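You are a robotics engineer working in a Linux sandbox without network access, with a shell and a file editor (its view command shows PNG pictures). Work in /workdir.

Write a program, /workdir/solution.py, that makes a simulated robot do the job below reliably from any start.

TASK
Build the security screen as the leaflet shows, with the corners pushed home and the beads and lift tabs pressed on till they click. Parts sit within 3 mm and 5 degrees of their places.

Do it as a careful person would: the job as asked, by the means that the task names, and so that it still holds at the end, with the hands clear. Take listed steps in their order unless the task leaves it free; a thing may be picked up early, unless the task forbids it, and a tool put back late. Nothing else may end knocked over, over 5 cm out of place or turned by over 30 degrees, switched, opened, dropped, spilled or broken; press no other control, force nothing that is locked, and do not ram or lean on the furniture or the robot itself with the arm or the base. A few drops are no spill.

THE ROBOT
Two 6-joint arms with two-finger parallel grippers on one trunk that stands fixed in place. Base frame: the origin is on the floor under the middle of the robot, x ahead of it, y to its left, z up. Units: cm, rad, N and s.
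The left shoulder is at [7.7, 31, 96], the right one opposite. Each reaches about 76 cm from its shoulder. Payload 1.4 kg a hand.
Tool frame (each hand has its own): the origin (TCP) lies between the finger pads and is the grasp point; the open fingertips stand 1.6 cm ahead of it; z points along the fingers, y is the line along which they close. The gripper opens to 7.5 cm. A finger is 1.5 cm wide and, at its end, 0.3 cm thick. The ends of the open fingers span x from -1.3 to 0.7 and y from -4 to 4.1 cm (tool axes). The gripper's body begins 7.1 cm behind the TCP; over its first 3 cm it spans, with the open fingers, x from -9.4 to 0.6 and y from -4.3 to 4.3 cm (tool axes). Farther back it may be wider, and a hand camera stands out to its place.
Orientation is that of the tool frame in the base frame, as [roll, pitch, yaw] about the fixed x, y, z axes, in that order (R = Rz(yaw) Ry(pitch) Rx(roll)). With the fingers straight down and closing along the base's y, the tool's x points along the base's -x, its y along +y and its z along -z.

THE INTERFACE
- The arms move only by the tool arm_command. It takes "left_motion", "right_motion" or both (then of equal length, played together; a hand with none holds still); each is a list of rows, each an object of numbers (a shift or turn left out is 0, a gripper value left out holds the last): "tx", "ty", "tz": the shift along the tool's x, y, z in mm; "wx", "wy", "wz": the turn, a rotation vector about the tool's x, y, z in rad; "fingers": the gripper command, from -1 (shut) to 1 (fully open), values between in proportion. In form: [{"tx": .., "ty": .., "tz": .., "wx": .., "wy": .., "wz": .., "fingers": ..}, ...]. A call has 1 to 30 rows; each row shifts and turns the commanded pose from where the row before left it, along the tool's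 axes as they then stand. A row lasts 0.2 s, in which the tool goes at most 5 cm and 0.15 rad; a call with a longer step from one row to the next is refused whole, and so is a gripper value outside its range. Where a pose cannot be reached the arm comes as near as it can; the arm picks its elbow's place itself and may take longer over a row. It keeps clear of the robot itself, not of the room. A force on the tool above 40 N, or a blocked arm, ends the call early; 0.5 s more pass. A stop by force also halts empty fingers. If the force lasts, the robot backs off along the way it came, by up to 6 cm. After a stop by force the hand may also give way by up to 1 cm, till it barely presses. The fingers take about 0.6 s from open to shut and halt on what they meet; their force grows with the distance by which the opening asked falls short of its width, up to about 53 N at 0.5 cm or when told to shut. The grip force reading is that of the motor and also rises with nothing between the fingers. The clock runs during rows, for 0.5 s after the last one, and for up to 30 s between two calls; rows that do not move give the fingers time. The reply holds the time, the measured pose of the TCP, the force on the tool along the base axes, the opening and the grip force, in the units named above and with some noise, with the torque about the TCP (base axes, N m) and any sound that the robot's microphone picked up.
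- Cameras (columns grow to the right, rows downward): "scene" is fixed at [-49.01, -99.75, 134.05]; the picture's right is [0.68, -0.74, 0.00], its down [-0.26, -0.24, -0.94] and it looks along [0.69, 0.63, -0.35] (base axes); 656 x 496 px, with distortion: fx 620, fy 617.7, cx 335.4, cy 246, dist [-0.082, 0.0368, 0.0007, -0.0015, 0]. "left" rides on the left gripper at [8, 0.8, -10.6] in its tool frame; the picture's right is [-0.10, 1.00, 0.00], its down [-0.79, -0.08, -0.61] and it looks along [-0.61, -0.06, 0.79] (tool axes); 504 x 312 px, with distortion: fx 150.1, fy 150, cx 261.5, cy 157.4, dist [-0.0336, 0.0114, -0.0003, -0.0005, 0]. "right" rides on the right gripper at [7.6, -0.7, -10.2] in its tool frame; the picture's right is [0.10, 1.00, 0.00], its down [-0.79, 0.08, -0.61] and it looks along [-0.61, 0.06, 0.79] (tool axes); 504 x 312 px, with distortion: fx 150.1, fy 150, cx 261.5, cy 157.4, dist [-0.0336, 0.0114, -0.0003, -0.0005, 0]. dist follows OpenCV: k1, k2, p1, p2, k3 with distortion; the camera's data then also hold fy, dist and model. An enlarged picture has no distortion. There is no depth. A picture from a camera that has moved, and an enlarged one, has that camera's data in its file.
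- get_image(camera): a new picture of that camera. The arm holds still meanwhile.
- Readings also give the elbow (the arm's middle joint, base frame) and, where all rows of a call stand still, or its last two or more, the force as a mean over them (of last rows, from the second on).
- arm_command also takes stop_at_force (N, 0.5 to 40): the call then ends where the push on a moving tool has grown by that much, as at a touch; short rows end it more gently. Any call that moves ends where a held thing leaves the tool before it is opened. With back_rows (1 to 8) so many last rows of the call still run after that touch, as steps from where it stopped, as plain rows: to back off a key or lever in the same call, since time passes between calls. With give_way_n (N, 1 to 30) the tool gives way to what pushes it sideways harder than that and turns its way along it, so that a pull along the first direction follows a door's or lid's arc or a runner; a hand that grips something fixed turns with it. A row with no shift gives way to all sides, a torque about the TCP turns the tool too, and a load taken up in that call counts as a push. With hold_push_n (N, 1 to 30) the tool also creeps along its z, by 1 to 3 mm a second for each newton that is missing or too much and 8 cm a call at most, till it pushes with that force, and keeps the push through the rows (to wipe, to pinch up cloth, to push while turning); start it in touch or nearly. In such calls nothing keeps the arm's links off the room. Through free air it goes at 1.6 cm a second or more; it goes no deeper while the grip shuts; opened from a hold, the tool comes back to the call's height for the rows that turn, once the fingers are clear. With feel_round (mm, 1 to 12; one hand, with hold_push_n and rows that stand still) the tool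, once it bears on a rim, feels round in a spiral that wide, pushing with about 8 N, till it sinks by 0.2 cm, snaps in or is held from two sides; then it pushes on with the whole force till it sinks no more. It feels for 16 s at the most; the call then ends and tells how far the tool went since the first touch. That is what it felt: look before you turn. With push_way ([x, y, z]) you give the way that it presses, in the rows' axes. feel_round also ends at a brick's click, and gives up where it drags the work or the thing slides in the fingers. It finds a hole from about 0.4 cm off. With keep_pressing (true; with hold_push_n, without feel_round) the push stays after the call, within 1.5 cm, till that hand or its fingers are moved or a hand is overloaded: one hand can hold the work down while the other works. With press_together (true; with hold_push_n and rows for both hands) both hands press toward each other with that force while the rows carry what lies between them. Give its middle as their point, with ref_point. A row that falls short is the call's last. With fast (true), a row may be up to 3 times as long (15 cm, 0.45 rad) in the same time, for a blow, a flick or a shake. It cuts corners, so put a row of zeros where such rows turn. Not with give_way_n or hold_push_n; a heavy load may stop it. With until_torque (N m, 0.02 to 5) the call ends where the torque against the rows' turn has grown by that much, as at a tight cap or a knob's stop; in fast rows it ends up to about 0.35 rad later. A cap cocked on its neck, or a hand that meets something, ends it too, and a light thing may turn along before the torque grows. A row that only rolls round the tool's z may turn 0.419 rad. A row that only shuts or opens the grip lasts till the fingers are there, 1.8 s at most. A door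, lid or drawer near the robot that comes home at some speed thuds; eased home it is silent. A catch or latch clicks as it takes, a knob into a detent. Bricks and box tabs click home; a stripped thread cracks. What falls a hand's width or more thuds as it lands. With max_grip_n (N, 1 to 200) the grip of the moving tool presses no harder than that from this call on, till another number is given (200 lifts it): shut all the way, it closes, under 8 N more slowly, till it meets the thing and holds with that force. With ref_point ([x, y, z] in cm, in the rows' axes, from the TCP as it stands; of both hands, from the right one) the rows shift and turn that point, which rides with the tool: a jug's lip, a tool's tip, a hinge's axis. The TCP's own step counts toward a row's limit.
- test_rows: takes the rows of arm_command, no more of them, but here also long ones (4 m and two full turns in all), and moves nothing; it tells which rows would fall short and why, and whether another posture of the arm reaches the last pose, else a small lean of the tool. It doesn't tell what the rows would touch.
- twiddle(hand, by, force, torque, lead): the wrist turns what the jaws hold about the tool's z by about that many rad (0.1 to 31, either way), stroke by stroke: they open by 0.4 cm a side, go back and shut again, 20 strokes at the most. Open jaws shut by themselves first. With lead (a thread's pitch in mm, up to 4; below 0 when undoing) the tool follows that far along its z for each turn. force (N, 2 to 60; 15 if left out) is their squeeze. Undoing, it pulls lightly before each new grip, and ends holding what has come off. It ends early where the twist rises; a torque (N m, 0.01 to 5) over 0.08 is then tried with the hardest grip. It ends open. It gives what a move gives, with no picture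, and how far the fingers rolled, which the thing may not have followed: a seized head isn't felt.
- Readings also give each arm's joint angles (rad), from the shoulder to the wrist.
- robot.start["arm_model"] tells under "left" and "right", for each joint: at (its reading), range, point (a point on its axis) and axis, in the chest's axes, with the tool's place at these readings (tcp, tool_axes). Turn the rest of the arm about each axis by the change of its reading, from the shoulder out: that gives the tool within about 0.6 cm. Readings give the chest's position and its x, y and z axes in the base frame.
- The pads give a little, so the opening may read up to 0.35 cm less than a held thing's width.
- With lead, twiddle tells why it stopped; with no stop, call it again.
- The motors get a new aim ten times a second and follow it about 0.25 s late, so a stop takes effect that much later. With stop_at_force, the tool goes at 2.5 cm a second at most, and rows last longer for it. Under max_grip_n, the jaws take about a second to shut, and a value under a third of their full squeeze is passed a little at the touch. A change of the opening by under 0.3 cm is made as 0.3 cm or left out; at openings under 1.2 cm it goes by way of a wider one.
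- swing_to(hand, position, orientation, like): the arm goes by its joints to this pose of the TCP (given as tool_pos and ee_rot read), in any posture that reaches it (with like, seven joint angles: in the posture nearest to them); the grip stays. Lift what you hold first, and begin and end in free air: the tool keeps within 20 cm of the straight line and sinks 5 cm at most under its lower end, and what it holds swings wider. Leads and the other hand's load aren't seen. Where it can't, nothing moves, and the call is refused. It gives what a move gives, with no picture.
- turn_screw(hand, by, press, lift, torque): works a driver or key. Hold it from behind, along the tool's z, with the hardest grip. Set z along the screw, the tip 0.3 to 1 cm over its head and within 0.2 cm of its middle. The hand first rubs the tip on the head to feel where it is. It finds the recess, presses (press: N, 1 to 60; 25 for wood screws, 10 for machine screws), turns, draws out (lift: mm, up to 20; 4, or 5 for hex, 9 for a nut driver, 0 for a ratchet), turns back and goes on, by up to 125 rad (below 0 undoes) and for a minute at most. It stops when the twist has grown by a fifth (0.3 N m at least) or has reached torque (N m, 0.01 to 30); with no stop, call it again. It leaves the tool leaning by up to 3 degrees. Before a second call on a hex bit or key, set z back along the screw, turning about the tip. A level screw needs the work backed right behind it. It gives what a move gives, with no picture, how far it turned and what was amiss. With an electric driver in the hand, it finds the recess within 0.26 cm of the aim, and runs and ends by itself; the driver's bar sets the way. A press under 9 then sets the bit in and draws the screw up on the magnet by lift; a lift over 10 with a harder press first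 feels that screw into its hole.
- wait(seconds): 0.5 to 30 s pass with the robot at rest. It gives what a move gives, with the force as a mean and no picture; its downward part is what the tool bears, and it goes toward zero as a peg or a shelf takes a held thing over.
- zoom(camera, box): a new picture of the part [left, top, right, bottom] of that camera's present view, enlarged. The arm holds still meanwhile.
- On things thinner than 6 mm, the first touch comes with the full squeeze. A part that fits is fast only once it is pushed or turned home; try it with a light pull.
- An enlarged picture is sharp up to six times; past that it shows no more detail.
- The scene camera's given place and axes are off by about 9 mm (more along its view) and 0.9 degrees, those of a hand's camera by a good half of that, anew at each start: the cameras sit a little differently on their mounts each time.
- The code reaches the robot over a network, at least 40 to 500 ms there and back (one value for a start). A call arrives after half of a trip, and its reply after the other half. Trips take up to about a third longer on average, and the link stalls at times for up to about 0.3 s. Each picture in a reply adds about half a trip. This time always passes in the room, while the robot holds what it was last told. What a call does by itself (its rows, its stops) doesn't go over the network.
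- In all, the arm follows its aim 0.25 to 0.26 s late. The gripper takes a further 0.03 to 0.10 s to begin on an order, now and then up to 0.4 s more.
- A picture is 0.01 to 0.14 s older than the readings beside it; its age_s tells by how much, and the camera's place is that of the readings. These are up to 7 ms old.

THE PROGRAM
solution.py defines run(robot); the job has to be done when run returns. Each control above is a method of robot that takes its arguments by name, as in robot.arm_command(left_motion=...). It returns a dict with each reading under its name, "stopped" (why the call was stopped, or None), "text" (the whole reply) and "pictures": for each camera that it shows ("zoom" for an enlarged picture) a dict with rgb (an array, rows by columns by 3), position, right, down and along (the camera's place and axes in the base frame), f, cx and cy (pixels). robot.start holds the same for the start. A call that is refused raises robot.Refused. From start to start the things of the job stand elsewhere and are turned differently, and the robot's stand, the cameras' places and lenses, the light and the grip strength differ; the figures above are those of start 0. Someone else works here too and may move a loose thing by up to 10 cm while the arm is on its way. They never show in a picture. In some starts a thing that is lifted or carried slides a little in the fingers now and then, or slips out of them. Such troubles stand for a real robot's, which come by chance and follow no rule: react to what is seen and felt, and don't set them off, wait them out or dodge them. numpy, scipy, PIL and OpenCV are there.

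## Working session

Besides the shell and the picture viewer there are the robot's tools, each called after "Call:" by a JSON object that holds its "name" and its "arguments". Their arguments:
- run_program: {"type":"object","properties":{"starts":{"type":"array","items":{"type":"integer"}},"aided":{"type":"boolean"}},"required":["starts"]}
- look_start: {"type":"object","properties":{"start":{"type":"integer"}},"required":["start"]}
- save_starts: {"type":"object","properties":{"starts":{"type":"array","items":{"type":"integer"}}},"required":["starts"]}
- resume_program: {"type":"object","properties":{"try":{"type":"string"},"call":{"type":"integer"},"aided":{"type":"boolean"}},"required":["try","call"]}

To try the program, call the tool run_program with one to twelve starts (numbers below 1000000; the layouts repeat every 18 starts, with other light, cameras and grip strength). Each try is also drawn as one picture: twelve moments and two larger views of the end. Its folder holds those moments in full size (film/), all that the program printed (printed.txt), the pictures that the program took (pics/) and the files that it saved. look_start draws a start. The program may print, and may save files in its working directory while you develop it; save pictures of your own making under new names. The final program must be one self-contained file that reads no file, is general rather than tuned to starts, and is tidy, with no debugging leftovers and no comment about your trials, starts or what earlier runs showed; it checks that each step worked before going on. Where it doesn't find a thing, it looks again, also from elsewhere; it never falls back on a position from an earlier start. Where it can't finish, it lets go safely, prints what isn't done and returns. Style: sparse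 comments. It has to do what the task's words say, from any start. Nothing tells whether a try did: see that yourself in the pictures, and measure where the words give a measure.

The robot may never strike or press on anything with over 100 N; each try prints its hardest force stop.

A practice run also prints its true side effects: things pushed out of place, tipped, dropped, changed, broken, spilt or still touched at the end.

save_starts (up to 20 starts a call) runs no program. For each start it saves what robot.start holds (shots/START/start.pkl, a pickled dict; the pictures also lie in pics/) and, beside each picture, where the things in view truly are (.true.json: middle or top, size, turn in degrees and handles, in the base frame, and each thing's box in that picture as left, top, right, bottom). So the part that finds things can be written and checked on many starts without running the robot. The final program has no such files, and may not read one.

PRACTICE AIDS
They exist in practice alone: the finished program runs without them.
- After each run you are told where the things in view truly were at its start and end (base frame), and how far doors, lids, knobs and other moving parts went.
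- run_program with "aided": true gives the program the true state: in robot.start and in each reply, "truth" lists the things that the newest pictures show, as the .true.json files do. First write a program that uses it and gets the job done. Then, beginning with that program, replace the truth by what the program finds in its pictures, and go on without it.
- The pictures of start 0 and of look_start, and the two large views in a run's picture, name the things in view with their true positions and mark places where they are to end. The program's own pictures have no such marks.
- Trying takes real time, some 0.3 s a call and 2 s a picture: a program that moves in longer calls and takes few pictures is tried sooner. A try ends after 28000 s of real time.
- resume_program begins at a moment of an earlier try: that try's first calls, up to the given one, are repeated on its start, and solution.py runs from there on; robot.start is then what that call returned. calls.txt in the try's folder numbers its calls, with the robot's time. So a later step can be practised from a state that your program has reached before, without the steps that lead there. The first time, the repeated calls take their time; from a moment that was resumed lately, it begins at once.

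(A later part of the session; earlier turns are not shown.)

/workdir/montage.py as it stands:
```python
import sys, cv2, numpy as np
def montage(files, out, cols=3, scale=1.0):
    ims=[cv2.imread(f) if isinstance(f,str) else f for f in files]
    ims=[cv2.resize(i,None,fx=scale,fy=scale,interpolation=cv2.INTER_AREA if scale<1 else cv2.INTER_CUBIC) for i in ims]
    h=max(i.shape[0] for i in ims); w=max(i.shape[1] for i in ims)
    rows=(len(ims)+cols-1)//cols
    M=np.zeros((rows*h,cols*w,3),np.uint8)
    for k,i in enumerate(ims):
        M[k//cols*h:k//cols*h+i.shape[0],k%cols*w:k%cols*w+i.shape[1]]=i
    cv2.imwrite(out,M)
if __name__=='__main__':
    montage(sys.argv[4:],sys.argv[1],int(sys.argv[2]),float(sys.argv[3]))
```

```bash
cd /workdir && cat src/l_mesh.py src/m_trim.py src/n_job.py exp/steps.py
```

```text
# ---------------------------------------------------------------- the mesh

MESH_LONG, MESH_WIDE, MESH_THICK = 11.85, 8.35, 0.2
SLOPES = np.arange(15, 56, 3) * DEG
FLIPS = [pose((0, 0, 0.1), rot(PI * axis)) @ pose((0, 0, -0.1)) for axis in np.vstack([np.zeros(3), np.eye(3)])]
BITE, CRADLE = 2.2, 5.0
WIGGLES = np.vstack([np.eye(3), -np.eye(3)]) * (0.18, 0.18, 0.012)


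def sloping(screen, slope, short=0.0, height=0.0):
    """The mesh with its left edge over its seat and its right edge raised."""
    return screen @ pose((short - MESH_LONG, 0, LEDGE + height), rot((0, -slope, 0))) @ pose((MESH_LONG, 0, 0))


def at_edge(y, side, slant, pitch=0.0, width=MESH_THICK):
    """The tool's pose, in the mesh's axes, when the mesh's right edge lies across the lower pad."""
    inward = np.array([-np.cos(slant), np.sin(slant), 0])
    R = rot((0, -pitch, 0)) @ np.c_[np.cross(side * UP, inward), side * UP, inward]
    return pose((MESH_LONG, y, 0), R) @ pose((0, side * width / 2, BITE - TIP))


def backed(T, distance):
    return T @ pose((0, 0, -distance))


class MeshLayer(Builder):
    def lowering(self, mesh, y, side, slant, slope):
        """Poses in which the open hand lets the mesh's edge down to just above the rail, and its slope then."""
        hand, screen = self.world.right, self.screen("left rail")
        first = np.array([slope - 0.1, slant, 0.1])
        for pitch, turned in itertools.product(np.arange(22, 45, 4) * DEG, np.minimum(slant, np.array([25, 12, 0]) * DEG)):
            low = np.arcsin((1.75 + BITE * np.sin(pitch)) / (2 * MESH_LONG))
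            path = [sloping(screen, a, 0.4) @ at_edge(y, side, b, c, CRADLE)
                    for a, b, c in np.linspace(first, (low, turned, pitch - low), 14)]
            if self.clearance(hand, path + [shifted(path[-1], 4 * screen[:3, 0])], CRADLE, [mesh], partner=False).min() > 0.25:
                return path, low
        return None

    def landings(self, mesh, rel):
        """The slopes at which the right hand, at rel on the mesh, can set its far edge down, and their costs."""
        hand = self.world.right
        poses = np.array([sloping(self.screen(), slope, 0.5, height) @ rel for slope in SLOPES for height in (0, 6)])
        free = self.clearance(hand, poses, CRADLE, [mesh], partner=False).reshape(-1, 2).min(1) > 1
        room = hand.joints(poses)[1].reshape(-1, 2).min(1)
        return list(zip(5 * SLOPES[free] + 0.3 / room[free], SLOPES[free]))

    def first_workable(self, mesh, plans):
        for _, hold, slope in sorted(plans)[:80]:
            if self.lowering(mesh, *hold, slope):
                return hold, slope
        raise Failed("no grip brings the mesh into the frame")

    def take_mesh(self, mesh):
        world, hand, plans = self.world, self.world.right, []
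        outward = unit((mesh.middle - hand.chain.base) * [1, 1, 0])
        world.place(mesh, min((mesh.T @ flip for flip in FLIPS), key=lambda T: T[2, 1] + T[:3, 0] @ outward))
        for hold in itertools.product((-6.8, -4, -1), (-1, 1), np.arange(0, 81, 8) * DEG):
            rel, T = at_edge(*hold), mesh.T @ at_edge(*hold)
            poses = [backed(T, 5), T, raised(T, 6.5)]
            if ((mesh.shape.gap(apply(rel, HAND_BALLS[:, :3])) - HAND_BALLS[:, 3]).min() > 0.8
                    and self.clearance(hand, poses, 3.0, [mesh], partner=False).min() > 1):
                own = hold[2] - 0.1 * hold[0] + 0.1 / hand.joints(poses)[1].min()
                plans += [(own + cost, hold, slope) for cost, slope in self.landings(mesh, rel)]
        hold, slope = self.first_workable(mesh, plans)
        self.travel(hand, backed(mesh.T @ at_edge(*hold), 5), 3.0)
        world.doubt([mesh], 0.25, 0.02, lying=False)
        self.inspect(hand, [mesh], around((mesh.T @ at_edge(*hold))[:3, 3], 5))
        T = mesh.T @ at_edge(*hold)
        hand.line(backed(T, 4))
        hand.line(T, 1.0)
        if hand.settle(T, 0.08, 4) > 0.4:
            raise Failed("the fingers met something at the mesh")
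        self.close_on(hand, mesh, MESH_THICK)
        hand.ramp(raised(hand.command, 6.5), 0.6)
        return hold, slope

    def aim_edge(self, mesh, short, height):
        """The tool's pose that has the sagging mesh's far edge that short of and above its seat."""
        hand = self.world.right
        ends = apply(mesh.T, [(-MESH_LONG, y, 0) for y in (-MESH_WIDE, MESH_WIDE)])
        grip = pose(hand.T[:3, 3])
        axis = unit(ends[np.argmin(ends[:, 2])] - grip[:3, 3])
        twist = -axis * mesh.T[2, 1] / np.cross(axis, mesh.T[:3, 1])[2]
        turns = np.array([grip @ pose(rotation=rot(share * twist)) @ inv(grip) for share in (1, 0.7, 0.35, 0)])
        level = turns[0] @ mesh.T
        x, y, z = apply(level, (-MESH_LONG, 0, 0))
        edge = flat(x, y, np.arctan2(-level[0, 1], level[1, 1]), z)
        poses = self.screen("left rail") @ pose((short - MESH_LONG, 0, LEDGE + height)) @ inv(edge) @ turns @ hand.T
        free = self.clearance(hand, poses, CRADLE, [mesh], partner=False)
        return poses[np.argmax(np.minimum(hand.joints(poses)[1], 0.08) + (free > 0.5))]

    def lay_mesh(self):
        """Sets the far edge on the flanges, lets the near edge down on one finger, and draws that finger out."""
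        world, hand, helper = self.world, self.world.right, self.world.left
        if "mesh" in self.parts:
            return
        mesh = world.named("mesh")[0]
        hold, slope = self.take_mesh(mesh)
        self.travel(hand, sloping(self.screen("left rail"), slope, 0.6, 6) @ inv(mesh.rel))
        self.vantage(helper, np.vstack([self.outline(CORNERS[::2]), raised(mesh.T, -3)[:3, 3] + around(0, 12)]),
                     face=unit(UP - self.screen()[:3, 0]))
        world.doubt([mesh], 0.3, 0.1, lying=False)
        self.watch_mesh(mesh)
        for short, height, within in ((0.8, 3, 0.3), (0.7, 1.8, 0.1), (0.6, 0.7, 0.15), (0.4, 0.1, 0.3)):
            T = self.aim_edge(mesh, short, height)
            hand.glide(T, 0.5)
            hand.settle(T, within, 3, apply(mesh.rel, (-MESH_LONG, 0, 0)))
            self.watch_mesh(mesh)
        slope = self.first_workable(mesh, [(abs(s - np.arcsin(mesh.T[2, 0])), hold, s) for s in SLOPES])[1]
        path, low = self.lowering(mesh, *hold, slope)
        slip = between(sloping(self.screen("left rail"), slope, 0.4) @ at_edge(*hold), hand.T)
        for width in (1.5, 3, CRADLE):
            hand.send([hand.command], width)
        hand.held, self.parts["mesh"] = None, mesh
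        world.place(mesh, sloping(self.screen("left rail"), low, 0.4))
        hand.follow([nudged(T, slip * share) for T, share in zip(path, np.linspace(0.9, 0, len(path)))], 0.8)
        world.doubt([mesh], 0.5, 0.04, lying=False)
        for _ in range(3):
            self.watch_mesh(mesh)
            miss = self.mesh_miss(mesh).diagonal().clip(-1, 1)
            if abs(miss).max() < 0.08:
                break
            hand.settle(shifted(hand.T, self.screen()[:3, :2] @ miss), 0.05, 3)
            world.doubt([mesh], norm(miss), norm(miss) / 20)
        self.touch(helper, apply(mesh.T, (1.5 - MESH_LONG, 0, MESH_THICK + 0.6)), [mesh])
        helper.bear_down(2.5, 1.8)
        hand.ramp(shifted(hand.command, 4 * self.screen()[:3, 0]), 0.3)
        world.place(mesh, resting(mesh, mesh.T, TOP + LEDGE))
        world.doubt([mesh], 0.3, 0.04, lying=False)
        helper.line(raised(helper.T))
        hand.line(raised(hand.T, 4))
        self.park(hand)

    def mesh_miss(self, mesh):
        """How far the middles of the mesh's left and right edge are from their seats, in the screen's axes."""
        return np.array([(x, 0) - apply(inv(self.screen(rail)) @ mesh.T, (x, 0, 0))[:2]
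                         for x, rail in ((-MESH_LONG, "left rail"), (MESH_LONG, "right rail"))])

    def watch_mesh(self, mesh):
        self.world.doubt([mesh], 0.08, 0.015, lying=False)
        self.unsettle(0.04, 0.004)
        self.inspect(self.world.left, [mesh], np.vstack([mesh.points, self.outline(CORNERS)]))

    def overhang(self, mesh):
        """The shift and turn that take the mesh off the rails on which the camera sees it lie."""
        eye, rows, wanted = self.world.left.camera[:3, 3], list(0.05 * np.diag([1, 1, 30])), [0, 0, 0]
        corners = eye + (mesh.points - eye) * ((TOP + HEIGHT + MESH_THICK - eye[2]) / (mesh.points[:, 2:] - eye[2]))
        for rail in (self.parts[seat] for seat in SIDES):
            for corner, overlap in zip(corners, TUBE / 2 - apply(inv(rail.T), corners)[:, 1]):
                if overlap > 0.04:
                    rows.append([*rail.T[:2, 1], np.cross(corner - mesh.middle, rail.T[:3, 1])[2]])
                    wanted.append(overlap + 0.15)
        return np.linalg.lstsq(np.array(rows), np.array(wanted), rcond=None)[0]

    def seat_mesh(self):
        """Feels whether the mesh lies down on the flanges, and draws it along with the fingertips until it does."""
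        world, hand, mesh = self.world, self.world.left, self.parts["mesh"]
        if mesh in self.fast:
            return
        for _ in range(6):
            self.vantage(hand, np.vstack([mesh.points, self.outline(CORNERS)]))
            self.watch_mesh(mesh)
            move = self.overhang(mesh)
            self.touch(hand, np.r_[mesh.middle[:2], TOP + HEIGHT + 0.4], [mesh], 6.0)
            start = hand.T
            for x, y, turn in [np.zeros(3), move, *(move + WIGGLES)]:
                aim = nudged(start, np.array([x, y, 0, 0, 0, turn]))
                for _ in range(3 * bool(x or y or turn)):
                    hand.glide(raised(aim, hand.T[2, 3] - aim[2, 3]), 0.2)
                hand.bear_down(2.0, 2.0)
                if apply(hand.T, (0, 0, TIP))[2] < TOP + LEDGE + MESH_THICK + 0.27:
                    hand.line(raised(hand.T))
                    world.place(mesh, self.seat_of("mesh"))
                    world.doubt([mesh], 0.1, 0.005)
                    return self.fast.add(mesh)
            hand.line(raised(hand.T))
            world.place(mesh, nudged(mesh.T, np.r_[move[:2], 0, 0, 0, move[2]]))
            world.doubt([mesh], 0.4, 0.04, lying=False)
        raise Failed("the mesh does not drop into the frame")

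    def touch(self, hand, point, ignore, width=0.3):
        """Brings the fingertips down to just above a point; gives the pose in which they rest on it."""
        headings = yaw_of(self.screen()) + np.arange(4) * PI / 2
        poses = np.array([tips_at(point, facing(heading, tilt), point[2] - TOP) for heading in headings for tilt in TILTS[2:8]])
        free = np.minimum(*[self.clearance(hand, raised(poses, z), width, ignore) for z in (0, 2.5)])
        cost = 0.12 / hand.joints(poses)[1].clip(0.01) + 30 * (1 + poses[:, 2, 2]) - 0.2 * poses[:, :3, 0] @ hand.T[:3, 0]
        if free.max() < 0.05:
            raise Failed("the fingertips don't reach the place to press")
        T = poses[np.argmin(np.where(free >= 0.05, cost, np.inf))]
        self.travel(hand, raised(T, 2.5), width, alone=True)
        self.world.look(hand)
        hand.line(raised(T, 0.4), 0.8)
        hand.settle(raised(T, 0.15), 0.08, 3)
        return T


# ---------------------------------------------------------------- beads and tabs

class Fitter(MeshLayer):
    def clip_on(self, seat):
        for _ in range(3):
            if seat not in self.parts:
                (self.lay_bead if "bead" in seat else self.lay_tab)(seat)
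            if self.parts[seat] in self.fast or self.press_on(seat, (0, -6, 6) if "bead" in seat else (0,)):
                return self.fast.add(self.parts[seat])
            del self.parts[seat]
        raise Failed("the %s does not click" % seat)

    def set_down(self, hand, seat, turn, heights, inset=0.0):
        """Lowers the held part to those heights over its seat, looking before each."""
        part = hand.held
        for height in heights:
            T = raised(self.seat_of(seat) @ flat(0, inset, turn), height) @ inv(part.rel)
            hand.glide(T, 0.5)
            if hand.settle(T, 0.05, 4) > 0.3:
                raise Failed("the %s met something on its way down" % seat)
            self.world.doubt([part], 0.03, 0.003, lying=False)
            self.unsettle(0.03, 0.002)
            self.inspect(hand, [part], around(part.middle, 4), wide="bead" in seat)

    def lay_bead(self, seat):
        hand, goal = self.world.left, self.seat_of(seat)
        bead = self.spare(seat, goal[None, :3, 3])
        grips = [g for place in (0, -2, 2) for g in grips_at(bead, (place, 0, 0), Y_AXIS, 1.1, 0.62, 0.1 * place ** 2)]
        _, goal = self.take(bead, [raised(goal, 0.6) @ flat(0, 0, turn) for turn in (0, PI)], grips, [hand])
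        self.bring(hand, goal, 2.8)
        self.set_down(hand, seat, PI * (goal[:3, 0] @ self.seat_of(seat)[:3, 0] < 0), (1.25, 1.15, 0.5), 0.05)
        self.release(hand, TOP + LEDGE + MESH_THICK, 0.6)
        self.parts[seat] = bead

    def press_on(self, seat, places):
        """Presses on top of a part, at one place after the other, until it clicks."""
        hand, part = self.world.left, self.parts[seat]
        clicks = hand.clicks
        self.park(self.world.right)
        for place in places:
            T = self.touch(hand, apply(part.T, (place, 0, part.shape.points[:, 2].max())), list(self.parts.values()))
            trim = between(hand.reading_for(hand.T), hand.command) * [1, 1, 0, 1, 1, 1]
            for force in (2, 6, 10, 14, 18, 22, 26):
                hand.press(nudged(T, trim), -force * UP)
                trim += 0.5 * between(hand.T, T) * [1, 1, 0, 1, 1, 1]
                if hand.clicks > clicks:
                    break
            hand.press(hand.T, -0.5 * UP)
            hand.line(raised(T, 3))
            if hand.clicks > clicks:
                return True
        return False

    def stand_up(self, tab):
        """Turns a tab that lies on its side far enough for it to fall on its foot."""
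        axis = unit(np.cross(tab.T[:3, 2], UP))
        base = nudged(tab.T, np.r_[0, 0, 0, 62 * DEG * axis])
        base[2, 3] += TOP + 0.03 - apply(base, tab.shape.points)[:, 2].min()
        grips = [g for z in (0.6, 0.8) for height in (0.2, 0.4) for g in grips_at(tab, (0, 0, z), X_AXIS, 2.8, height, height)]
        poses, cost = self.free_places(tab, base)
        onward = self.effort(self.world.left, tab_grips(), [resting(tab, T) for T in poses]).min(1).clip(max=8)
        choices = []
        for hand in self.world.hands:
            now = self.usable(hand, self.fitting(tab, grips), tab.T, [tab])
            if now:
                total = cost + onward + (self.effort(hand, now, poses) + self.effort(hand, now, tab.T)).min(1)
                choices += [(total[i], i, hand, now) for i in np.argsort(total)[:40] if total[i] < np.inf]
        for _, i, hand, now in sorted(choices, key=lambda choice: choice[0]):
            grip = self.best_way(tab, hand, now, [poses[i]])[1]
            if grip:
                self.pick(hand, tab, grip)
                self.bring(hand, poses[i])
                self.lower(hand, poses[i])
                hand.set_width(hand.width + 1.4)
                self.world.let_go(hand)
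                return hand.line(raised(hand.T), 1.2)
        turning = [g for g in grips if -0.45 < (base @ g.rel)[2, 0] * -1 < 0.68]
        self.relay(tab, [(hand, turning) for hand in self.world.hands])

    def lay_tab(self, seat):
        hand, goal = self.world.left, self.seat_of(seat)
        for _ in range(5):
            self.world.forget(self.spare(seat, goal[None, :3, 3]))
            self.find_missing()
            tab = self.spare(seat, goal[None, :3, 3])
            if tab.T[2, 2] > 0.9:
                break
            self.stand_up(tab)
        _, goal = self.take(tab, [goal @ flat(0, 0, turn) for turn in (0, PI)], tab_grips(), [hand])
        self.bring(hand, goal, 2.8)
        self.set_down(hand, seat, PI * (goal[:3, 0] @ self.seat_of(seat)[:3, 0] < 0), (0.9, 0.7, 0.25))
        self.release(hand, TOP + HEIGHT, 0.6)
        self.parts[seat] = tab


def tab_grips():
    tab = Body("tab", pose(TOP * UP))
    return grips_at(tab, (0, 0, 0), X_AXIS, 2.8, 0.5) + grips_at(tab, (0, 0, 0), Y_AXIS, 1.6, 0.5)


# ---------------------------------------------------------------- the job

class Job(Fitter):
    def empty(self, hand):
        """Gets rid of what the hand holds without dropping it, and lifts the hand clear."""
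        world, body = self.world, hand.held
        if body:
            if hand.width < hand.grip_width - 0.5:
                hand.held = None
                for member in set(body.group) & set(world.bodies):
                    world.forget(member)
            else:
                if body.points[:, 2].min() > TOP + 0.3:
                    self.set_aside(hand)
                hand.set_width(hand.width + 1.2)
                world.let_go(hand)
        if hand.T[2, 3] < TOP + 5:
            hand.line(raised(hand.T), 1.0)

    def set_aside(self, hand):
        """Lowers the held body on to a free place until it is felt to rest."""
        body = hand.held
        if hand.T[2, 3] < TOP + 5:
            hand.line(raised(hand.T), 1.0)
        poses, cost = self.free_places(body, resting(body, body.T))
        tools = poses[np.argsort(cost)] @ inv(body.rel)
        fine = np.minimum(*[self.clearance(hand, raised(tools, z), OPEN, partner=False) for z in (0.3, 5)]) > CLEAR
        if not fine.any():
            raise Failed("there is no place for the %s" % body.name)
        self.travel(hand, raised(tools[fine][0], 5))
        for height in np.arange(2.5, -1.1, -0.4):
            hand.line(raised(tools[fine][0], height), 0.8)
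            if hand.push[2] < -3:
                break

    def review(self):
        """Tells from where the parts lie which seats are taken."""
        self.parts = {}
        for seat, (name, _, anchor) in SEATS.items():
            for body in self.world.named(name):
                if seat not in self.parts and body not in self.parts.values() and anchor in [None, *self.parts]:
                    self.parts[seat], body.riders = body, []
                    if not self.seated(seat):
                        del self.parts[seat]

    def seated(self, seat):
        """Whether a part is in its seat, or lined up in front of it."""
        part, anchor = self.parts[seat], SEATS[seat].anchor
        for joint in {(seat, anchor), (anchor, seat)} & set(JOINTS):
            return self.engaged(joint) or (abs(self.play(*joint) - (RUN_UP, 0, 0)) < (1.2, 0.8, 0.15)).all()
        turns = FLIPS if seat == "mesh" else [flat(0, 0, turn) for turn in (0, PI * (seat not in SIDES))]
        misses = np.array([between(self.seat_of(seat), part.T @ turn) for turn in turns]).reshape(-1, 2, 3)
        return (norm(misses) < (8 if seat == "bottom rail" else 5.5 if seat == "top rail" else 1.5, 0.3)).all(1).any()

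    def recover(self):
        for hand in self.world.hands:
            self.empty(hand)
        self.find_missing()
        self.review()
        if self.parts:
            self.view_frame(0.5)
            self.review()

    def steps(self):
        return [(self.lay_rail, "bottom rail"), *[(self.fit_corner, seat) for seat in CORNERS[:2]],
                (self.fit_side, "left rail"), (self.fit_side, "right rail"),
                (self.lay_rail, "top rail"), *[(self.fit_corner, seat) for seat in CORNERS[2:]],
                (self.fit_top,), (self.square_up,), (self.lay_mesh,), (self.seat_mesh,), (self.square_up,),
                *[(self.clip_on, seat) for seat in list(SEATS)[9:]], (self.square_up,)]

def go(b, robot, first=0, last=99):
    fails = 0; i = first
    while i < min(last, len(b.steps())):
        f, *a = b.steps()[i]
        log('=== STEP', i, f.__name__, a, 'cpu %.0f' % time.process_time())
        try:
            b.find_missing(); f(*a); i += 1; report(b); checkpoint('s%d' % i, b, robot)
        except Failed as e:
            log('FAILED', e); print('FAILED', i, e); fails += 1; checkpoint('fail', b, robot)
            if 'click' in str(e): i += 1; continue
            if fails > 5 or i in (10, 11): return
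            try: b.recover()
            except Failed as e: log('RECOVER FAILED', e); b.recover()
            log('seats', list(b.parts)); i = 0

def run(robot):
    cv2.setNumThreads(1)
    robot = Rec(robot); b = Job(World(robot))
    try:
        b.survey(); b.find_missing(); checkpoint('found', b, robot)
        robot.get_image(camera='scene'); tell_truth(robot, *b.world.bodies)
        go(b, robot)
    except Exception: log(traceback.format_exc()); print(traceback.format_exc()[-300:]); checkpoint('crash', b, robot)
```

```bash
cd /workdir && cat src/j_find.py; cat tools/ck.py; cat mock.py; cat exp/trace.py; cat harness.py
```

```text
# ---------------------------------------------------------------- finding things

KIT = {"studded rail": 1, "top rail": 1, "short rail": 2, "corner": 4, "short bead": 2, "black bead": 1,
       "brown bead": 1, "tab": 2, "fence": 1, "stand": 1, "mesh": 1}
CELL, PLAN = 0.25, (272, 576)
CELLS = grid((16, 84, CELL), (-72, 72, CELL), TOP + 1).reshape(*PLAN, 3)
# Each paint's tone against the table's, how thin a patch of it may be (cells), and what it may be part of.
PATCHES = [((0, 0, 0), 0, ()),
           ((0.82, 0.21, 0.13), 4, ("top rail", "short rail")),
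           ((0.25, 0.17, 0.19), 4, ("corner",)),
           ((0.3, 0.46, -0.16), 3, ("fence", "stand", "brown bead")),
           ((-0.48, 0.16, 0.16), 3, ("short bead", "black bead")),
           ((-0.03, -0.2, 0.6), 3, ("tab",))]
TAB_LIES = [np.eye(4), pose((0, 1, 0.8), rot((PI / 2, 0, 0)))]
LONGER = {"short rail": [("top rail", -3.5), ("top rail", 3.5)], "short bead": [("black bead", -2.3), ("black bead", 2.3)]}
IN_STAND = pose((0, 0.1, 8.95), rot((PI / 2, 0, 0)))
# From where the left hand looks the table over: position, heading, tilt. The right hand mirrors them.
LOOKOUTS = [((30, 30, 96), 0, 0), ((38, 45, 96), 0.9, 0.1), ((52, 40, 99), 0.5, 0.55), ((47, 30, 96.5), 0, 0.25),
            ((45, 32, 96), -1.5, 0.1), ((48, 12, 99), -0.2, 0.5), ((38, 8, 96), -0.9, 0.1), ((30, 15, 96), -0.3, -0.05)]


def at_level(eye, points, level):
    """Where the lines of sight through those points cross that level."""
    return eye + (points - eye) * ((level - eye[2]) / (points[..., 2:] - eye[2]))


class Chart:
    """A picture redrawn as a plan of the table, with each cell's tone against that of the table round it."""

    def __init__(self, picture, camera, screens):
        self.camera, self.local = camera, apply(inv(camera), CELLS)
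        pixels = picture.pixels(self.local)
        seen = (self.local[..., 2] > 3) & picture.shows(pixels, 1) & (unit(camera[:3, 3] - CELLS)[..., 2] > 0.55)
        seen[seen] = trace(camera, picture.rays(pixels[seen]), screens)[0] > self.local[seen, 2]
        tones = picture.tones(picture.sample(pixels))
        green = seen & (tones[..., 1] < -0.1) & (tones[..., 2] > -0.45)
        table = np.median(tones[green], axis=0) if green.any() else NOMINAL[TABLE]
        for lightness in (0, 3, 3):
            weight = (seen * np.exp(-norm((tones - table) * [lightness, 12, 10]) ** 2) + 1e-6)[::4, ::4, None]
            means = cv2.GaussianBlur(np.dstack([tones[::4, ::4] * weight, weight]), (0, 0), 3)
            table = cv2.resize(means[..., :3] / means[..., 3:], PLAN[::-1])
        self.seen, self.tones = seen, tones - table

    def patches(self, known):
        """Each new patch of one paint: what it may be, its cells in camera axes, and whether all of it is in view."""
        kinds = np.argmin([norm((self.tones - tone) * [0.35, 1, 1]) for tone, _, _ in PATCHES], axis=0)
        kinds *= self.seen
        kinds[kinds > 0] *= trace(self.camera, (self.local / self.local[..., 2:])[kinds > 0], known, 0.15)[1] < 0
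        rim = ndimage.binary_dilation(~self.seen)
        for kind, (_, thin, names) in enumerate(PATCHES[1:], 1):
            labels = ndimage.label(ndimage.binary_opening(kinds == kind, np.ones((thin, thin))))[0]
            for label, part in enumerate(ndimage.find_objects(labels), 1):
                cells = labels[part] == label
                if 2.5 < cells.sum() * CELL ** 2 < 150:
                    yield names, self.local[part][cells], not rim[part][cells].any()

    def leaflet(self):
        """The pose that best puts paper inside the leaflet's lower edge and corners, and table outside them."""
        paper = np.where(self.seen, np.clip((self.tones[..., 1] - 0.13) * 15, -1, 1), 0)
        inner = np.vstack([grid((1, 2), (-20, 21, 2)), grid((0.5, 3, 0.25), (-20, 21, 40))])
        outer = np.vstack([grid((-2, -1), (-20, 21, 2)), grid((0, 2.5, 0.25), (-23.5, 24, 47))])
        places, best = grid((55, 80), (-30, 31), TOP), (0.5, None)
        for yaw in np.arange(-0.3, 0.31, 0.04):
            dots = places[:, None] + np.vstack([inner, outer]) @ rot(yaw * UP).T
            index = ((dots - CELLS[0, 0])[..., :2] / CELL).astype(int).clip(0, np.array(PLAN) - 1)
            scores = (paper[index[..., 0], index[..., 1]] * np.repeat([1, -1], len(inner))).mean(1)
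            if scores.max() > best[0]:
                best = scores.max(), pose(places[scores.argmax()], rot(yaw * UP))
        return best[1]


def guesses(names, patch, eye):
    """The ways in which the named things could lie so as to be seen as that patch."""
    found = []
    for name in names:
        for lie in TAB_LIES if name == "tab" else [np.eye(4)]:
            dots = apply(lie, SHAPES[name].dots)
            height = min(dots[:, 2].max(), HEIGHT + 2 * (name == "stand")) - 0.2
            cells = at_level(eye, patch[::3], TOP + height)[:, :2]
            centre = cells.mean(0)
            yaw = np.arctan2(*np.linalg.svd(cells - centre, full_matrices=False)[2][0, ::-1])
            face = grid((-11, 11.1, 0.4), (-2.8, 4.5, 0.4))
            face = face[SHAPES[name].gap(apply(inv(lie), [face + 0.1 * UP, face + 0.8 * UP])).min(0) < 0]
            for side in (-1, 0, 1) if name == "stand" else (0,):
                shown = face[face[:, 1] * side >= 0]
                poses = [flat(*centre, yaw + turn, TOP) @ pose(-shown.mean(0) * [1, 1, 0]) for turn in np.arange(24) * PI / 12]
                gaps = [cdist(apply(T, shown)[:, :2], cells) for T in poses]
                misses = np.array([np.sqrt(np.mean(gap.min(0) ** 2) + np.mean(gap.min(1) ** 2)) for gap in gaps])
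                best = (misses <= np.roll(misses, 1)) & (misses <= np.roll(misses, -1)) | (name == "tab")
                step, end = (3, 24) if name == "tab" else (1, 24 if name in RAILS + ("corner",) else 12)
                found += [(misses[i], name, poses[i] @ lie) for i in range(0, end, step) if best[i]]
    least = min(miss for miss, _, _ in found)
    found = [(name, T) for miss, name, T in found if miss < min(least + 0.2, 0.75)]
    return found + [(longer, T @ pose(end * X_AXIS)) for name, T in found for longer, end in LONGER.get(name, ())]


def shading(picture, camera, pixels, bodies, screens):
    """How uneven in tone the faces of the bodies and the table are, and what share of the first is not table."""
    rays = picture.rays(pixels)
    depth, first = trace(camera, rays, bodies + screens)
    tones, own = picture.tones(picture.rgb[pixels[:, 1], pixels[:, 0]]) * [1, 1.5, 1.5], first == 0
    if own.sum() < 20 or (first < 0).sum() < 20:
        return 1, 0
    hits = apply(inv(bodies[0].T) @ camera, rays[own] * (depth[own, None] - 0.02))
    faces = np.where(first < 0, 6, 7)
    faces[own] = bodies[0].shape.gap(hits[:, None] + 0.01 * np.vstack([np.eye(3), -np.eye(3)])).argmax(1)
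    spread = sum(norm(tones[faces == face] - np.median(tones[faces == face], axis=0)).sum() for face in set(faces))
    return spread / len(pixels), (norm((tones[own] - np.median(tones[first < 0], axis=0)) * [0.4, 1, 1]) > 0.17).mean()


Trial = namedtuple("Trial", "merit score filled body world")


class Finder(Handler):
    def missing(self):
        return [name for name, count in KIT.items() if len(self.world.named(name)) < count]

    def survey(self):
        """Looks the table over from above everything that may stand on it."""
        for hand in self.world.hands:
            self.world.calibrate_camera(hand)
            self.park(hand)
        for hand in self.world.hands:
            for (x, y, z), heading, tilt in LOOKOUTS:
                self.travel(hand, pose((x, y * hand.out, z), facing(heading * hand.out, tilt)))
                for body in self.world.bodies:
                    self.world.doubt([body], 0.15, 0.01)
                self.scan(hand)
            self.park(hand)

    def find_missing(self):
        """Follows up the leads on what is missing, and then searches the whole table."""
        world, visits = self.world, []
        while wanted := {PAINT[name] for name in self.missing()}:
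            if len(visits) == 30:
                raise Failed("the %s can't be found" % self.missing()[0])
            leads = np.reshape([spot for paint, spot in world.leads if paint in wanted], (-1, 3))
            if world.named("fence"):
                leads = leads[self.on_table(leads)]
            spots = np.vstack([leads, grid((36, 61, 24), (-45, 46, 30), TOP)])
            promise = (cdist(spots, leads) < 6) @ (0.97 ** np.arange(len(leads))[::-1]) + 0.1
            spot = spots[np.argmax(promise * 0.25 ** sum(norm(spots - visited) < 8 for visited, _ in visits))]
            eyes = [eye for visited, eye in visits if norm(spot - visited) < 8]
            hand = world.left if spot[1] > (0, -20, 20)[len(eyes) % 3] else world.right
            self.vantage(hand, np.vstack([leads[norm(leads - spot) < 10], around(spot, 12)]), eyes)
            self.scan(hand)
            visits.append((spot, hand.camera[:3, 3]))
        world.leads = []

    def scan(self, hand):
        """Looks for things that are not known yet."""
        world = self.world
        self.inspect(hand, [])
        wide = world.pictures[0]
        chart = Chart(wide, hand.camera, world.screens(hand) + [ROBOT] + world.named("mesh", "leaflet"))
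        if not world.named("leaflet") and (T := chart.leaflet()) is not None:
            self.identify(hand, wide, [("leaflet", T)])
        for names, local, whole in chart.patches(world.bodies):
            patch, eye = apply(hand.camera, local), hand.camera[:3, 3]
            wanted = {name.replace("studded", "top") for name in self.missing()} & set(names)
            if not wanted or (trace(hand.camera, local / local[:, 2:], world.bodies, 0.5)[1] < 0).mean() < 0.6:
                continue
            count = len(world.bodies)
            if whole and (world.named("stand") or "short bead" not in names) and (options := guesses(names, patch, eye)):
                self.identify(hand, world.shoot(hand, np.vstack([patch, around(patch.mean(0), 6)]), 4), options)
            world.leads += [(paint, patch.mean(0)) for paint in {PAINT[name] for name in wanted}]
            for body in world.bodies[count:]:
                world.leads = [lead for lead in world.leads if body.shape.gap(apply(inv(body.T), lead[1])) > 2]

    def identify(self, hand, picture, options):
        """Fits each option to the picture, and takes the best in if the picture leaves no doubt about it."""
        world, trials, before, wanted = self.world, [], self.world.saved(), self.missing() + ["leaflet"]
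        screens = world.bodies + world.screens(hand)
        corners = picture.pixels(np.vstack([apply(inv(hand.camera) @ T, SHAPES[name].points) for name, T in options]))
        region = cv2.fillConvexPoly(np.zeros(picture.rgb.shape[:2], np.uint8), cv2.convexHull(corners.astype(np.int32)), 1)
        pixels = np.argwhere(cv2.dilate(region, np.ones((15, 15))))[:, ::-1]
        pixels = self.random.permutation(pixels)[:2500]
        for name, T in options:
            bodies = [Body(name, T)] + [Body("mesh", T @ IN_STAND)] * (name == "stand")
            world.spot(hand, bodies, 0.3 + 0.6 * (name in FIXTURES), 0.2 if name in ("corner", "tab") else 0.02)
            if bodies[1:]:
                world.doubt(bodies[1:], 0.2, 0.02, lying=False)
            world.fit(hand, [picture], bodies, screens)
            score, _, evidence = world.agreement(hand, [picture], bodies)
            blotch, filled = shading(picture, hand.camera, pixels, bodies, screens)
            trials.append(Trial(score * evidence / blotch ** 3, score, filled, bodies[0], world.saved()))
            world.restore(before)
        best = max(trials, key=lambda trial: trial.merit)
        body = best.body
        rival = max([t.merit for t in trials if cdist(t.body.points, body.points).min(1).max() > 0.5], default=0)
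        world.restore(best.world)
        if body.name == "top rail":
            studs = self.studs(hand, picture, body)
            body.name = "studded rail" if studs > 0.2 else "top rail" if studs < 0.08 else None
            body.shape = SHAPES[body.name or "top rail"]
        if not (best.score > 0.55 and best.filled > 0.8 and best.merit > 1.6 * rival and body.name in wanted):
            world.restore(before)

    def studs(self, hand, picture, rail):
        """How much more the top of a long rail is spotted where the studs would be than elsewhere."""
        spots = grid((-9, 10, 3), (0, 1), HEIGHT + 0.1)[:, None] + grid((-0.6, 0.61, 0.1), (-0.4, 0.41, 0.1))
        light = picture.tones(picture.sample(picture.pixels(apply(inv(hand.camera) @ rail.T, spots))))[..., 0]
        spotted = np.ptp(light.reshape(7, 13, 9), axis=1).max(1)
        return spotted[[1, 5]].mean() - np.median(spotted)
exec(open('/workdir/mock.py').read())
def load(run,ck):
    "Job from a checkpoint, on the mock robot"
    class R: pass
    r=R(); b=load_checkpoint(f'/workdir/runs/{run}/ck/{ck}*',r); m=Mock(r.start); b.world.robot=m
    for h in b.world.hands: h.robot=m; m.T[h.side]=h.command=h.read; m.w[h.side]=h.width
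    return b
"""Kinematic stand-in for planning tests: no pictures, no contacts."""
exec(open('/workdir/dev.py').read())
class Mock:
    Refused=RuntimeError
    def __init__(s,start):
        s.start=s.last=start; s.T={}; s.w={'left':7.5,'right':7.5}; s.stop=0
        s.ch={k:Chain(start['arm_model'][k],np.array(start['chest position'])) for k in s.w}
        for k in s.w: s.T[k]=pose(start[k+'_tool_pos'],Rotation.from_euler('xyz',start[k+'_ee_rot']).as_matrix())
    def arm_command(s,**a):
        r=dict(stopped=None,text=''); Rec.n+=1
        for k in s.w:
            for row in a.get(k+'_motion',[]):
                t,v=np.array([row['tx'],row['ty'],row['tz']])/10,np.array([row['wx'],row['wy'],row['wz']])
                assert norm(t)<=5 and norm(v)<=0.15,(t,v)
                s.T[k]=s.T[k]@pose(t,rot(v)); Rec.t+=0.2
                if s.ch[k].inverse(s.T[k])[1]<0: log('OUT OF REACH',s.ch[k].inverse(s.T[k]))
                if 'fingers' in row: s.w[k]=(row['fingers']+1)*3.75 or s.stop
            q=np.zeros(7); c=s.ch[k]; q[c.used]=(c.inverse(s.T[k])[0]-c.zero)*c.sign
            r.update({k+'_tool_pos':s.T[k][:3,3],k+'_ee_rot':Rotation.from_matrix(s.T[k][:3,:3]).as_euler('xyz'),k+'_joint angles':q,k+'_width':s.w[k]})
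        Rec.t+=0.8
        return r
def _look(self,hand,*a,wide=True,**k): self.pictures=[]; Mock.pics+=len(a)+wide
Mock.pics=0
World.look=_look
World.agreement=lambda *a,**k:(1,10,1)
World.refit=lambda *a:None
_close=Handler.close_on
def _c(self,hand,body,width,*a,**k): self.world.robot.stop=width-0.08; return _close(self,hand,body,width,*a,**k)
Handler.close_on=_c
exec(open('/workdir/exp/trace.py').read())
Hand.settle=lambda s,T,*a,**k:(s.line(T),0)[1]
def make(n,fence):
    r=Mock(Fake(n).start); w=World(r)
    for b in truth_bodies(truth_things(n))+[Body('fence',flat(*fence,-PI/2,74))]: w.add(b)
    return Job(w)
Hand.bear_down=lambda s,f,d:s.line(raised(s.T,TOP+0.45-apply(s.T,(0,0,TIP))[2]))

import functools
def _fmt(a):
    if isinstance(a, Body): return '<%s %s>' % (a.name, a.middle[:2].round(1))
    if isinstance(a, Hand): return a.side
    if isinstance(a, Grip): return 'grip(w%.1f c%.1f at %s tilt %.0f)' % (a.width, a.cost, a.rel[:3, 3].round(1), np.arcsin(-a.rel[2, 0]) / DEG)
    if isinstance(a, np.ndarray): return 'T(%s yaw %.0f)' % (a[:3, 3].round(1), yaw_of(a) / DEG) if a.shape == (4, 4) else str(a) if a.size < 7 else '..'
    if isinstance(a, (list, tuple)): return '[%s]' % ','.join(map(_fmt, a)) if len(a) < 4 else '[..%d]' % len(a)
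    if isinstance(a, float): return '%.2f' % a
    return str(a)
def traced(cls, *names):
    for n in names:
        def wrap_(f, n=n):
            @functools.wraps(f)
            def g(self, *a, **k):
                log(n, *map(_fmt, a)); return f(self, *a, **k)
            return g
        if hasattr(cls, n): setattr(cls, n, wrap_(getattr(cls, n)))
def after(cls, n):
    def deco(h):
        f = getattr(cls, n)
        def g(self, *a, **k):
            r = f(self, *a, **k); h(self, r, *a, **k); return r
        setattr(cls, n, g)
    return deco
D6 = np.array([1, 1, 1, 57.3, 57.3, 57.3])
traced(Job, 'vantage', 'touch', 'push_in', 'pick', 'put', 'relay', 'slide_on', 'uncover', 'rake', 'recover', 'stand_up')
_fit = World.fit
def fit(self, hand, pictures, *a, **k):
    before = {b: b.T for b in self.bodies}; T = hand.T
    r = _fit(self, hand, pictures, *a, **k)
    if not a and not k:
        log('   fit', hand.side, between(T, hand.T) * D6, *['%s %s' % (b.name, between(t, b.T) * D6) for b, t in before.items() if norm(between(t, b.T) * [1, 1, 1, 6, 6, 6]) > 0.1])
        if not globals().get('OFFLINE'): snap(self, hand, hand.side[0])
    return r
World.fit = fit
@after(World, 'agreement')
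def _(self, r, hand, pictures, bodies, *a, **k):
    if sys._getframe(2).f_code.co_name == 'inspect': log('   agree', bodies[0].name, '%.2f %.0f' % r[:2])
@after(Hand, 'settle')
def _(self, r, T, *a, **k): log('   settle', between(T, self.T) * D6, 'push', self.push)
@after(Hand, 'press')
def _(self, r, T, force, *a, **k):
    L = sys._getframe(2).f_locals
    log('   press %.1f' % norm(force), 'off', between(L.get('home', T), self.T) * D6, 'push', self.push, 'w %.2f' % self.width)
@after(Hand, 'ramp')
def _(self, r, *a, **k):
    F = sys._getframe(2)
    if F.f_code.co_name == 'slide_on':
        L = F.f_locals
        log('   slide plays', (L['plays'] * [1, 1, 57.3]).ravel(), 'moved %.2f wig %d stride %.2f' % (L['moved'], L['wiggle'], L['stride']), 'err', between(L['aim'], self.T) * D6, 'push', self.push)
def report(b):
    for j in JOINTS:
        if j[0] in b.parts and j[1] in b.parts: log('   joint', j, b.play(*j) * [1, 1, 57.3])
    tell_truth(b.world.robot, *b.parts.values())
@after(Builder, 'view_frame')
def _(self, r, *a): log('   view gaps', np.array([self.play(*j)[0] for j in JOINTS if set(j) <= set(self.parts)]), 'skew %.2f' % self.skew() if len(self.parts) > 7 else '', [self.play(*j)[1].round(2) for j in joints_across('top rail') if set(j) <= set(self.parts)])
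@after(Hand, 'bear_down')
def _(self, r, *a): log('   bear', apply(self.T, (0, 0, TIP)), 'push', self.push)
@after(MeshLayer, 'overhang')
def _(self, r, *a): log('   overhang', r * [1, 1, 57.3])
@after(MeshLayer, 'first_workable')
def _(self, r, mesh, plans): log('   mesh plan', np.array(r[0]) * [1, 1, 57.3], 'slope', r[1] / DEG, 'low', self.lowering(mesh, *r[0], r[1])[1] * 23.7)
@after(MeshLayer, 'watch_mesh')
def _(self, r, mesh): log('   mesh miss', self.mesh_miss(mesh).ravel(), 'edge z', apply(mesh.T, [(-11.85, -8.35, 0), (-11.85, 8.35, 0), (11.85, 0, 0)])[:, 2]); tell_truth(self.world.robot, mesh)
traced(World, 'forget')
_ident = Finder.identify
def identify(self, hand, picture, options):
    n = len(self.world.bodies); _ident(self, hand, picture, options)
    log('   identify', sorted({o[0] for o in options}), options[0][1][:2, 3], '->', _fmt(self.world.bodies[n:]))
    if not globals().get('OFFLINE'): cv2.imwrite('ov/%04d_id.jpg' % Rec.n, overlay(picture, hand.camera, self.world.bodies, self.world.screens(hand), 1))
Finder.identify = identify
os.makedirs('ov', exist_ok=True)

# ---- practice harness (not part of the final program)
import pickle, os, glob, time, sys, traceback
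np.set_printoptions(precision=2, suppress=True, linewidth=170)
LOG = open('log.txt', 'a') if not globals().get('OFFLINE') else sys.stdout
def log(*a):
    print('[%d %.0f]' % (Rec.n, Rec.t), *a, file=LOG, flush=True)
class Rec:
    n = 0; t = 0
    def __init__(s, robot):
        s.robot, s.start, s.Refused = robot, robot.start, robot.Refused
        s.file = open('rec.pkl', 'wb'); s.put('start', {}, robot.start)
    def put(s, name, k, r):
        r = dict(r); r['pictures'] = {c: dict(p, rgb=cv2.imencode('.png', p['rgb'], [cv2.IMWRITE_PNG_COMPRESSION, 1])[1]) for c, p in r.get('pictures', {}).items()}
        pickle.dump((name, k, r), s.file); s.file.flush()
    def __getattr__(s, name):
        if name.startswith('__'): raise AttributeError(name)
        def call(**k):
            Rec.n += 1
            r = getattr(s.robot, name)(**k); s.put(name, k, r); s.last = r
            Rec.t = r.get('time_s', Rec.t)
            extra = [l for l in r['text'].split('\n') if l.strip() and not l.startswith(('left_', 'right_', 'time_s', 'chest', 'pictures', 'stops so')) and 'joints allow' not in l]
            if (r['stopped'] or extra) and name != 'zoom': log('  reply:', r['stopped'], extra)
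            return r
        return call
class _P(pickle.Pickler):
    def persistent_id(s, o):
        if isinstance(o, Rec): return ('robot', None)
        if isinstance(o, type) and o.__name__ in globals() and globals()[o.__name__] is o and o.__module__ == Rec.__module__: return ('class', o.__name__)
        if isinstance(o, Shape):
            for k, v in SHAPES.items():
                if v is o: return ('shape', k)
class _U(pickle.Unpickler):
    def persistent_load(s, i):
        return s.robot if i[0] == 'robot' else globals()[i[1]] if i[0] == 'class' else SHAPES[i[1]]
def checkpoint(name, obj, robot):
    os.makedirs('ck', exist_ok=True)
    with open('ck/%04d_%s.pkl' % (Rec.n, name), 'wb') as f: _P(f).dump((Rec.n, robot.start, obj))
def load_checkpoint(path, robot):
    u = _U(open(glob.glob(path)[0], 'rb')); u.robot = robot
    Rec.n, robot.start, obj = u.load()
    return obj
def overlay(pic, cam, bodies, screens=(), scale=2, col=(0, 0, 255)):
    im = cv2.resize(np.clip(pic.rgb[..., ::-1], 0, 255).astype(np.uint8), None, fx=scale, fy=scale, interpolation=cv2.INTER_CUBIC)
    bodies = [b for b in bodies if len(b.shape.edges)]
    if not bodies: return im
    own, local, owner, _ = segments(pic, cam, bodies, 6)
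    px = pic.pixels(local); k = (local[..., 2] > 2).all(1) & pic.shows(px, -5).all(1); px, local = px[k], local[k]
    d, _ = trace(cam, pic.rays(px).reshape(-1, 3), bodies + list(screens), -0.01)
    k = (d.reshape(-1, 2) > local[..., 2]).all(1)
    for a, b in ((px[k] + 0.5) * scale - 0.5) * 16:
        cv2.line(im, tuple(map(int, a)), tuple(map(int, b)), col, 1, cv2.LINE_AA, 4)
    return im
def snap(world, hand, tag=''):
    os.makedirs('ov', exist_ok=True)
    for i, p in enumerate(world.pictures):
        cv2.imwrite('ov/%04d_%s_%d.jpg' % (Rec.n, tag, i), overlay(p, hand.camera, world.bodies, world.screens(hand)))
def truth_bodies(things):
    B = []; nl = 0
    for t in things:
        x, y, _ = t['centre']; T = flat(x, y, t['yaw'] * DEG, 74); n = t['name']
        if 'rail' in n: B.append(Body({'stu': 'studded rail', 'pla': 'top rail', 'sho': 'short rail'}[n[:3]], T @ flat(0, -0.6, 0)))
        elif 'corner' in n: B.append(Body('corner', T @ flat(-1.7, -1.7, 0)))
        elif 'short' in n: B.append(Body('short bead', T))
        elif 'long' in n: B.append(Body(['brown bead', 'black bead'][nl], T)); nl += 1
        elif 'tab' in n: B.append(Body('tab', T @ pose((0, 1, 0.8), rot((PI / 2, 0, 0)))))
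        elif 'stand' in n: B.append(Body('stand', T @ flat(0, 0, PI / 2)))
        elif 'mesh' in n: B.append(Body('mesh', flat(x, y, t['yaw'] * DEG, 82.95) @ pose((0, 0.1, 0), rot((PI / 2, 0, 0)))))
    return B
def all_truth(reply):
    th = {}
    def walk(o):
        if isinstance(o, dict) and 'centre' in o: th[(o['name'], tuple(o['centre']))] = o
        elif isinstance(o, dict): [walk(v) for v in o.values()]
        elif isinstance(o, list): [walk(v) for v in o]
    walk(reply.get('truth', []))
    return list(th.values())
def tell_truth(robot, *bodies):
    th = all_truth(robot.last)
    for b in bodies:
        if th:
            t = min(th, key=lambda t: norm(np.array(t['centre']) - b.middle))
            log('   truth', t['name'], t['centre'], t['yaw'], t['tilt'], '| mine', b.middle, round(yaw_of(b.T) / DEG, 1), round(np.arccos(min(1, b.T[2, 2])) / DEG, 1))
import ctypes
    for _n in ('scipy_openblas_set_num_threads64_', 'scipy_openblas_set_num_threads', 'openblas_set_num_threads'):
        if hasattr(ctypes.CDLL(_l), _n): getattr(ctypes.CDLL(_l), _n)(1)
```

```bash
cd /workdir && cat dev.py; cat tools/m.py; cat tools/m2.py; ls runs | tail -20; ls runs/025_start40/ck; du -sh runs; df -h /workdir | tail -1
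```

```text
import glob,os
os.environ['OPENBLAS_NUM_THREADS']='1'
import cv2; cv2.setNumThreads(1)
OFFLINE=True
for _f in sorted(glob.glob('/workdir/src/*.py'))+['/workdir/harness.py']: exec(compile(open(_f).read(),_f,'exec'))
import json,sys,pickle,time
from montage import montage
def truth_things(s):
    th={}
    for c in ['scene','left','right']:
        for t in json.load(open(f'/workdir/shots/{s}/pics/000_{c}.true.json'))['things']: th[(t['name'],tuple(t['centre']))]=t
    return list(th.values())
class Fake:
    def __init__(s,n): s.start=pickle.load(open(f'/workdir/shots/{n}/start.pkl','rb'))
def records(run):
    f=open(glob.glob(f'/workdir/runs/{run}*/rec.pkl')[0],'rb'); out=[]
    while True:
        try: out.append(pickle.load(f))
        except Exception: return out
def decoded(r):
    return dict(r,pictures={c:dict(p,rgb=cv2.imdecode(p['rgb'],1)) for c,p in r['pictures'].items()})
COL={WHITE:(230,230,230),GREY:(140,140,140),BLACK:(20,20,20),BROWN:(30,70,140),BLUE:(220,90,30),WOOD:(70,150,200),MESH:(60,60,60),UNKNOWN:(200,100,200)}
def topview(bodies,k=6,hands=(),label=''):
    im=np.full((int(75*k),int(140*k),3),(85,120,80),np.uint8)
    px=lambda p:(np.c_[70-p[:,1],85-p[:,0]]*k).astype(np.int32)
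    for v in range(10,90,10): cv2.line(im,*map(tuple,px(np.array([[v,-70],[v,70]])).tolist()),(100,135,95)); cv2.putText(im,str(v),(0,int((85-v)*k)),0,0.35,(255,255,255))
    for v in range(-60,70,10): cv2.line(im,*map(tuple,px(np.array([[10,v],[85,v]])).tolist()),(100,135,95)); cv2.putText(im,str(v),(int((70-v)*k),10),0,0.35,(255,255,255))
    for b in sorted(bodies,key=lambda b:b.points[:,2].max()):
        for s in b.shape.solids:
            h=cv2.convexHull(px(apply(b.T,s.points))); cv2.fillPoly(im,[h],COL[b.paint]); cv2.polylines(im,[h],True,(0,0,0))
    for h in hands:
        for b in arm_balls(h,h.true_q[None],h.T[None])[0]: cv2.circle(im,tuple(px(b[None])[0].tolist()),int(b[3]*k),(0,200,255))
    cv2.putText(im,label,(30,30),0,0.6,(255,255,255))
    return im
exec(open('/workdir/mock.py').read()); exec(open('/workdir/exp/steps.py').read())
b=make(4,(35.31,1.98))
for f,*a in steps(b):
    log('==',f.__name__,a, 'cpu %.1f'%time.process_time())
    try: f(*a)
    except Failed as e: log('FAILED',e)
cv2.imwrite('/workdir/v/a.png',topview(b.world.bodies))
exec(open('/workdir/mock.py').read())
_log=log
def log(*a):
    if 'plan' in a[0]: print(a[1],round(a[3]),end=' ')
for n in range(18):
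  for F in ((30,-6),(41.5,8)):
    b=make(n,F); w=b.world; hand=w.right
    for s in SIDES+CORNERS:
        p=w.add(Body(SEATS[s][0],b.site@SEATS[s][1])); b.parts[s]=p
    w.bodies=[x for x in w.bodies if x in b.parts.values() or x.name in ('mesh','stand','fence')]
    if not w.named('mesh'): print('none'); continue
    print(n,F,end=' ')
    try: b.lay_mesh(); b.seat_mesh(); print('ok',end=' | ')
    except Failed as e: print(e,end=' | ')
  print()
022_start4
023_start4
024_start18
024_start19
024_start20
024_start21
024_start22
024_start23
024_start24
024_start25
024_start26
024_start27
024_start28
024_start29
025_start38
025_start39
025_start40
025_start41
025_start42
025_start44
0069_found.pkl
0137_s1.pkl
0203_s2.pkl
0257_s3.pkl
0335_s4.pkl
0360_fail.pkl
0370_s1.pkl
0370_s2.pkl
0370_s3.pkl
0370_s4.pkl
0379_fail.pkl
0384_s1.pkl
0384_s2.pkl
0384_s3.pkl
0384_s4.pkl
0387_fail.pkl
0396_s1.pkl
0396_s2.pkl
0396_s3.pkl
0396_s4.pkl
0487_s5.pkl
0510_s6.pkl
0562_s7.pkl
0639_s8.pkl
0708_s9.pkl
0714_s10.pkl
0791_s11.pkl
0814_s12.pkl
0879_fail.pkl
0887_s1.pkl
0887_s2.pkl
0887_s3.pkl
0887_s4.pkl
0887_s5.pkl
0887_s6.pkl
0887_s7.pkl
0887_s8.pkl
0887_s9.pkl
0904_fail.pkl
0912_s1.pkl
0912_s2.pkl
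0912_s3.pkl
0912_s4.pkl
0912_s5.pkl
0912_s6.pkl
0912_s7.pkl
0912_s8.pkl
0912_s9.pkl
1023_s10.pkl
1023_s11.pkl
1023_s12.pkl
1077_s13.pkl
1161_fail.pkl
6.6G	runs
/dev/vda        252G  8.2G   73G  11% /
```

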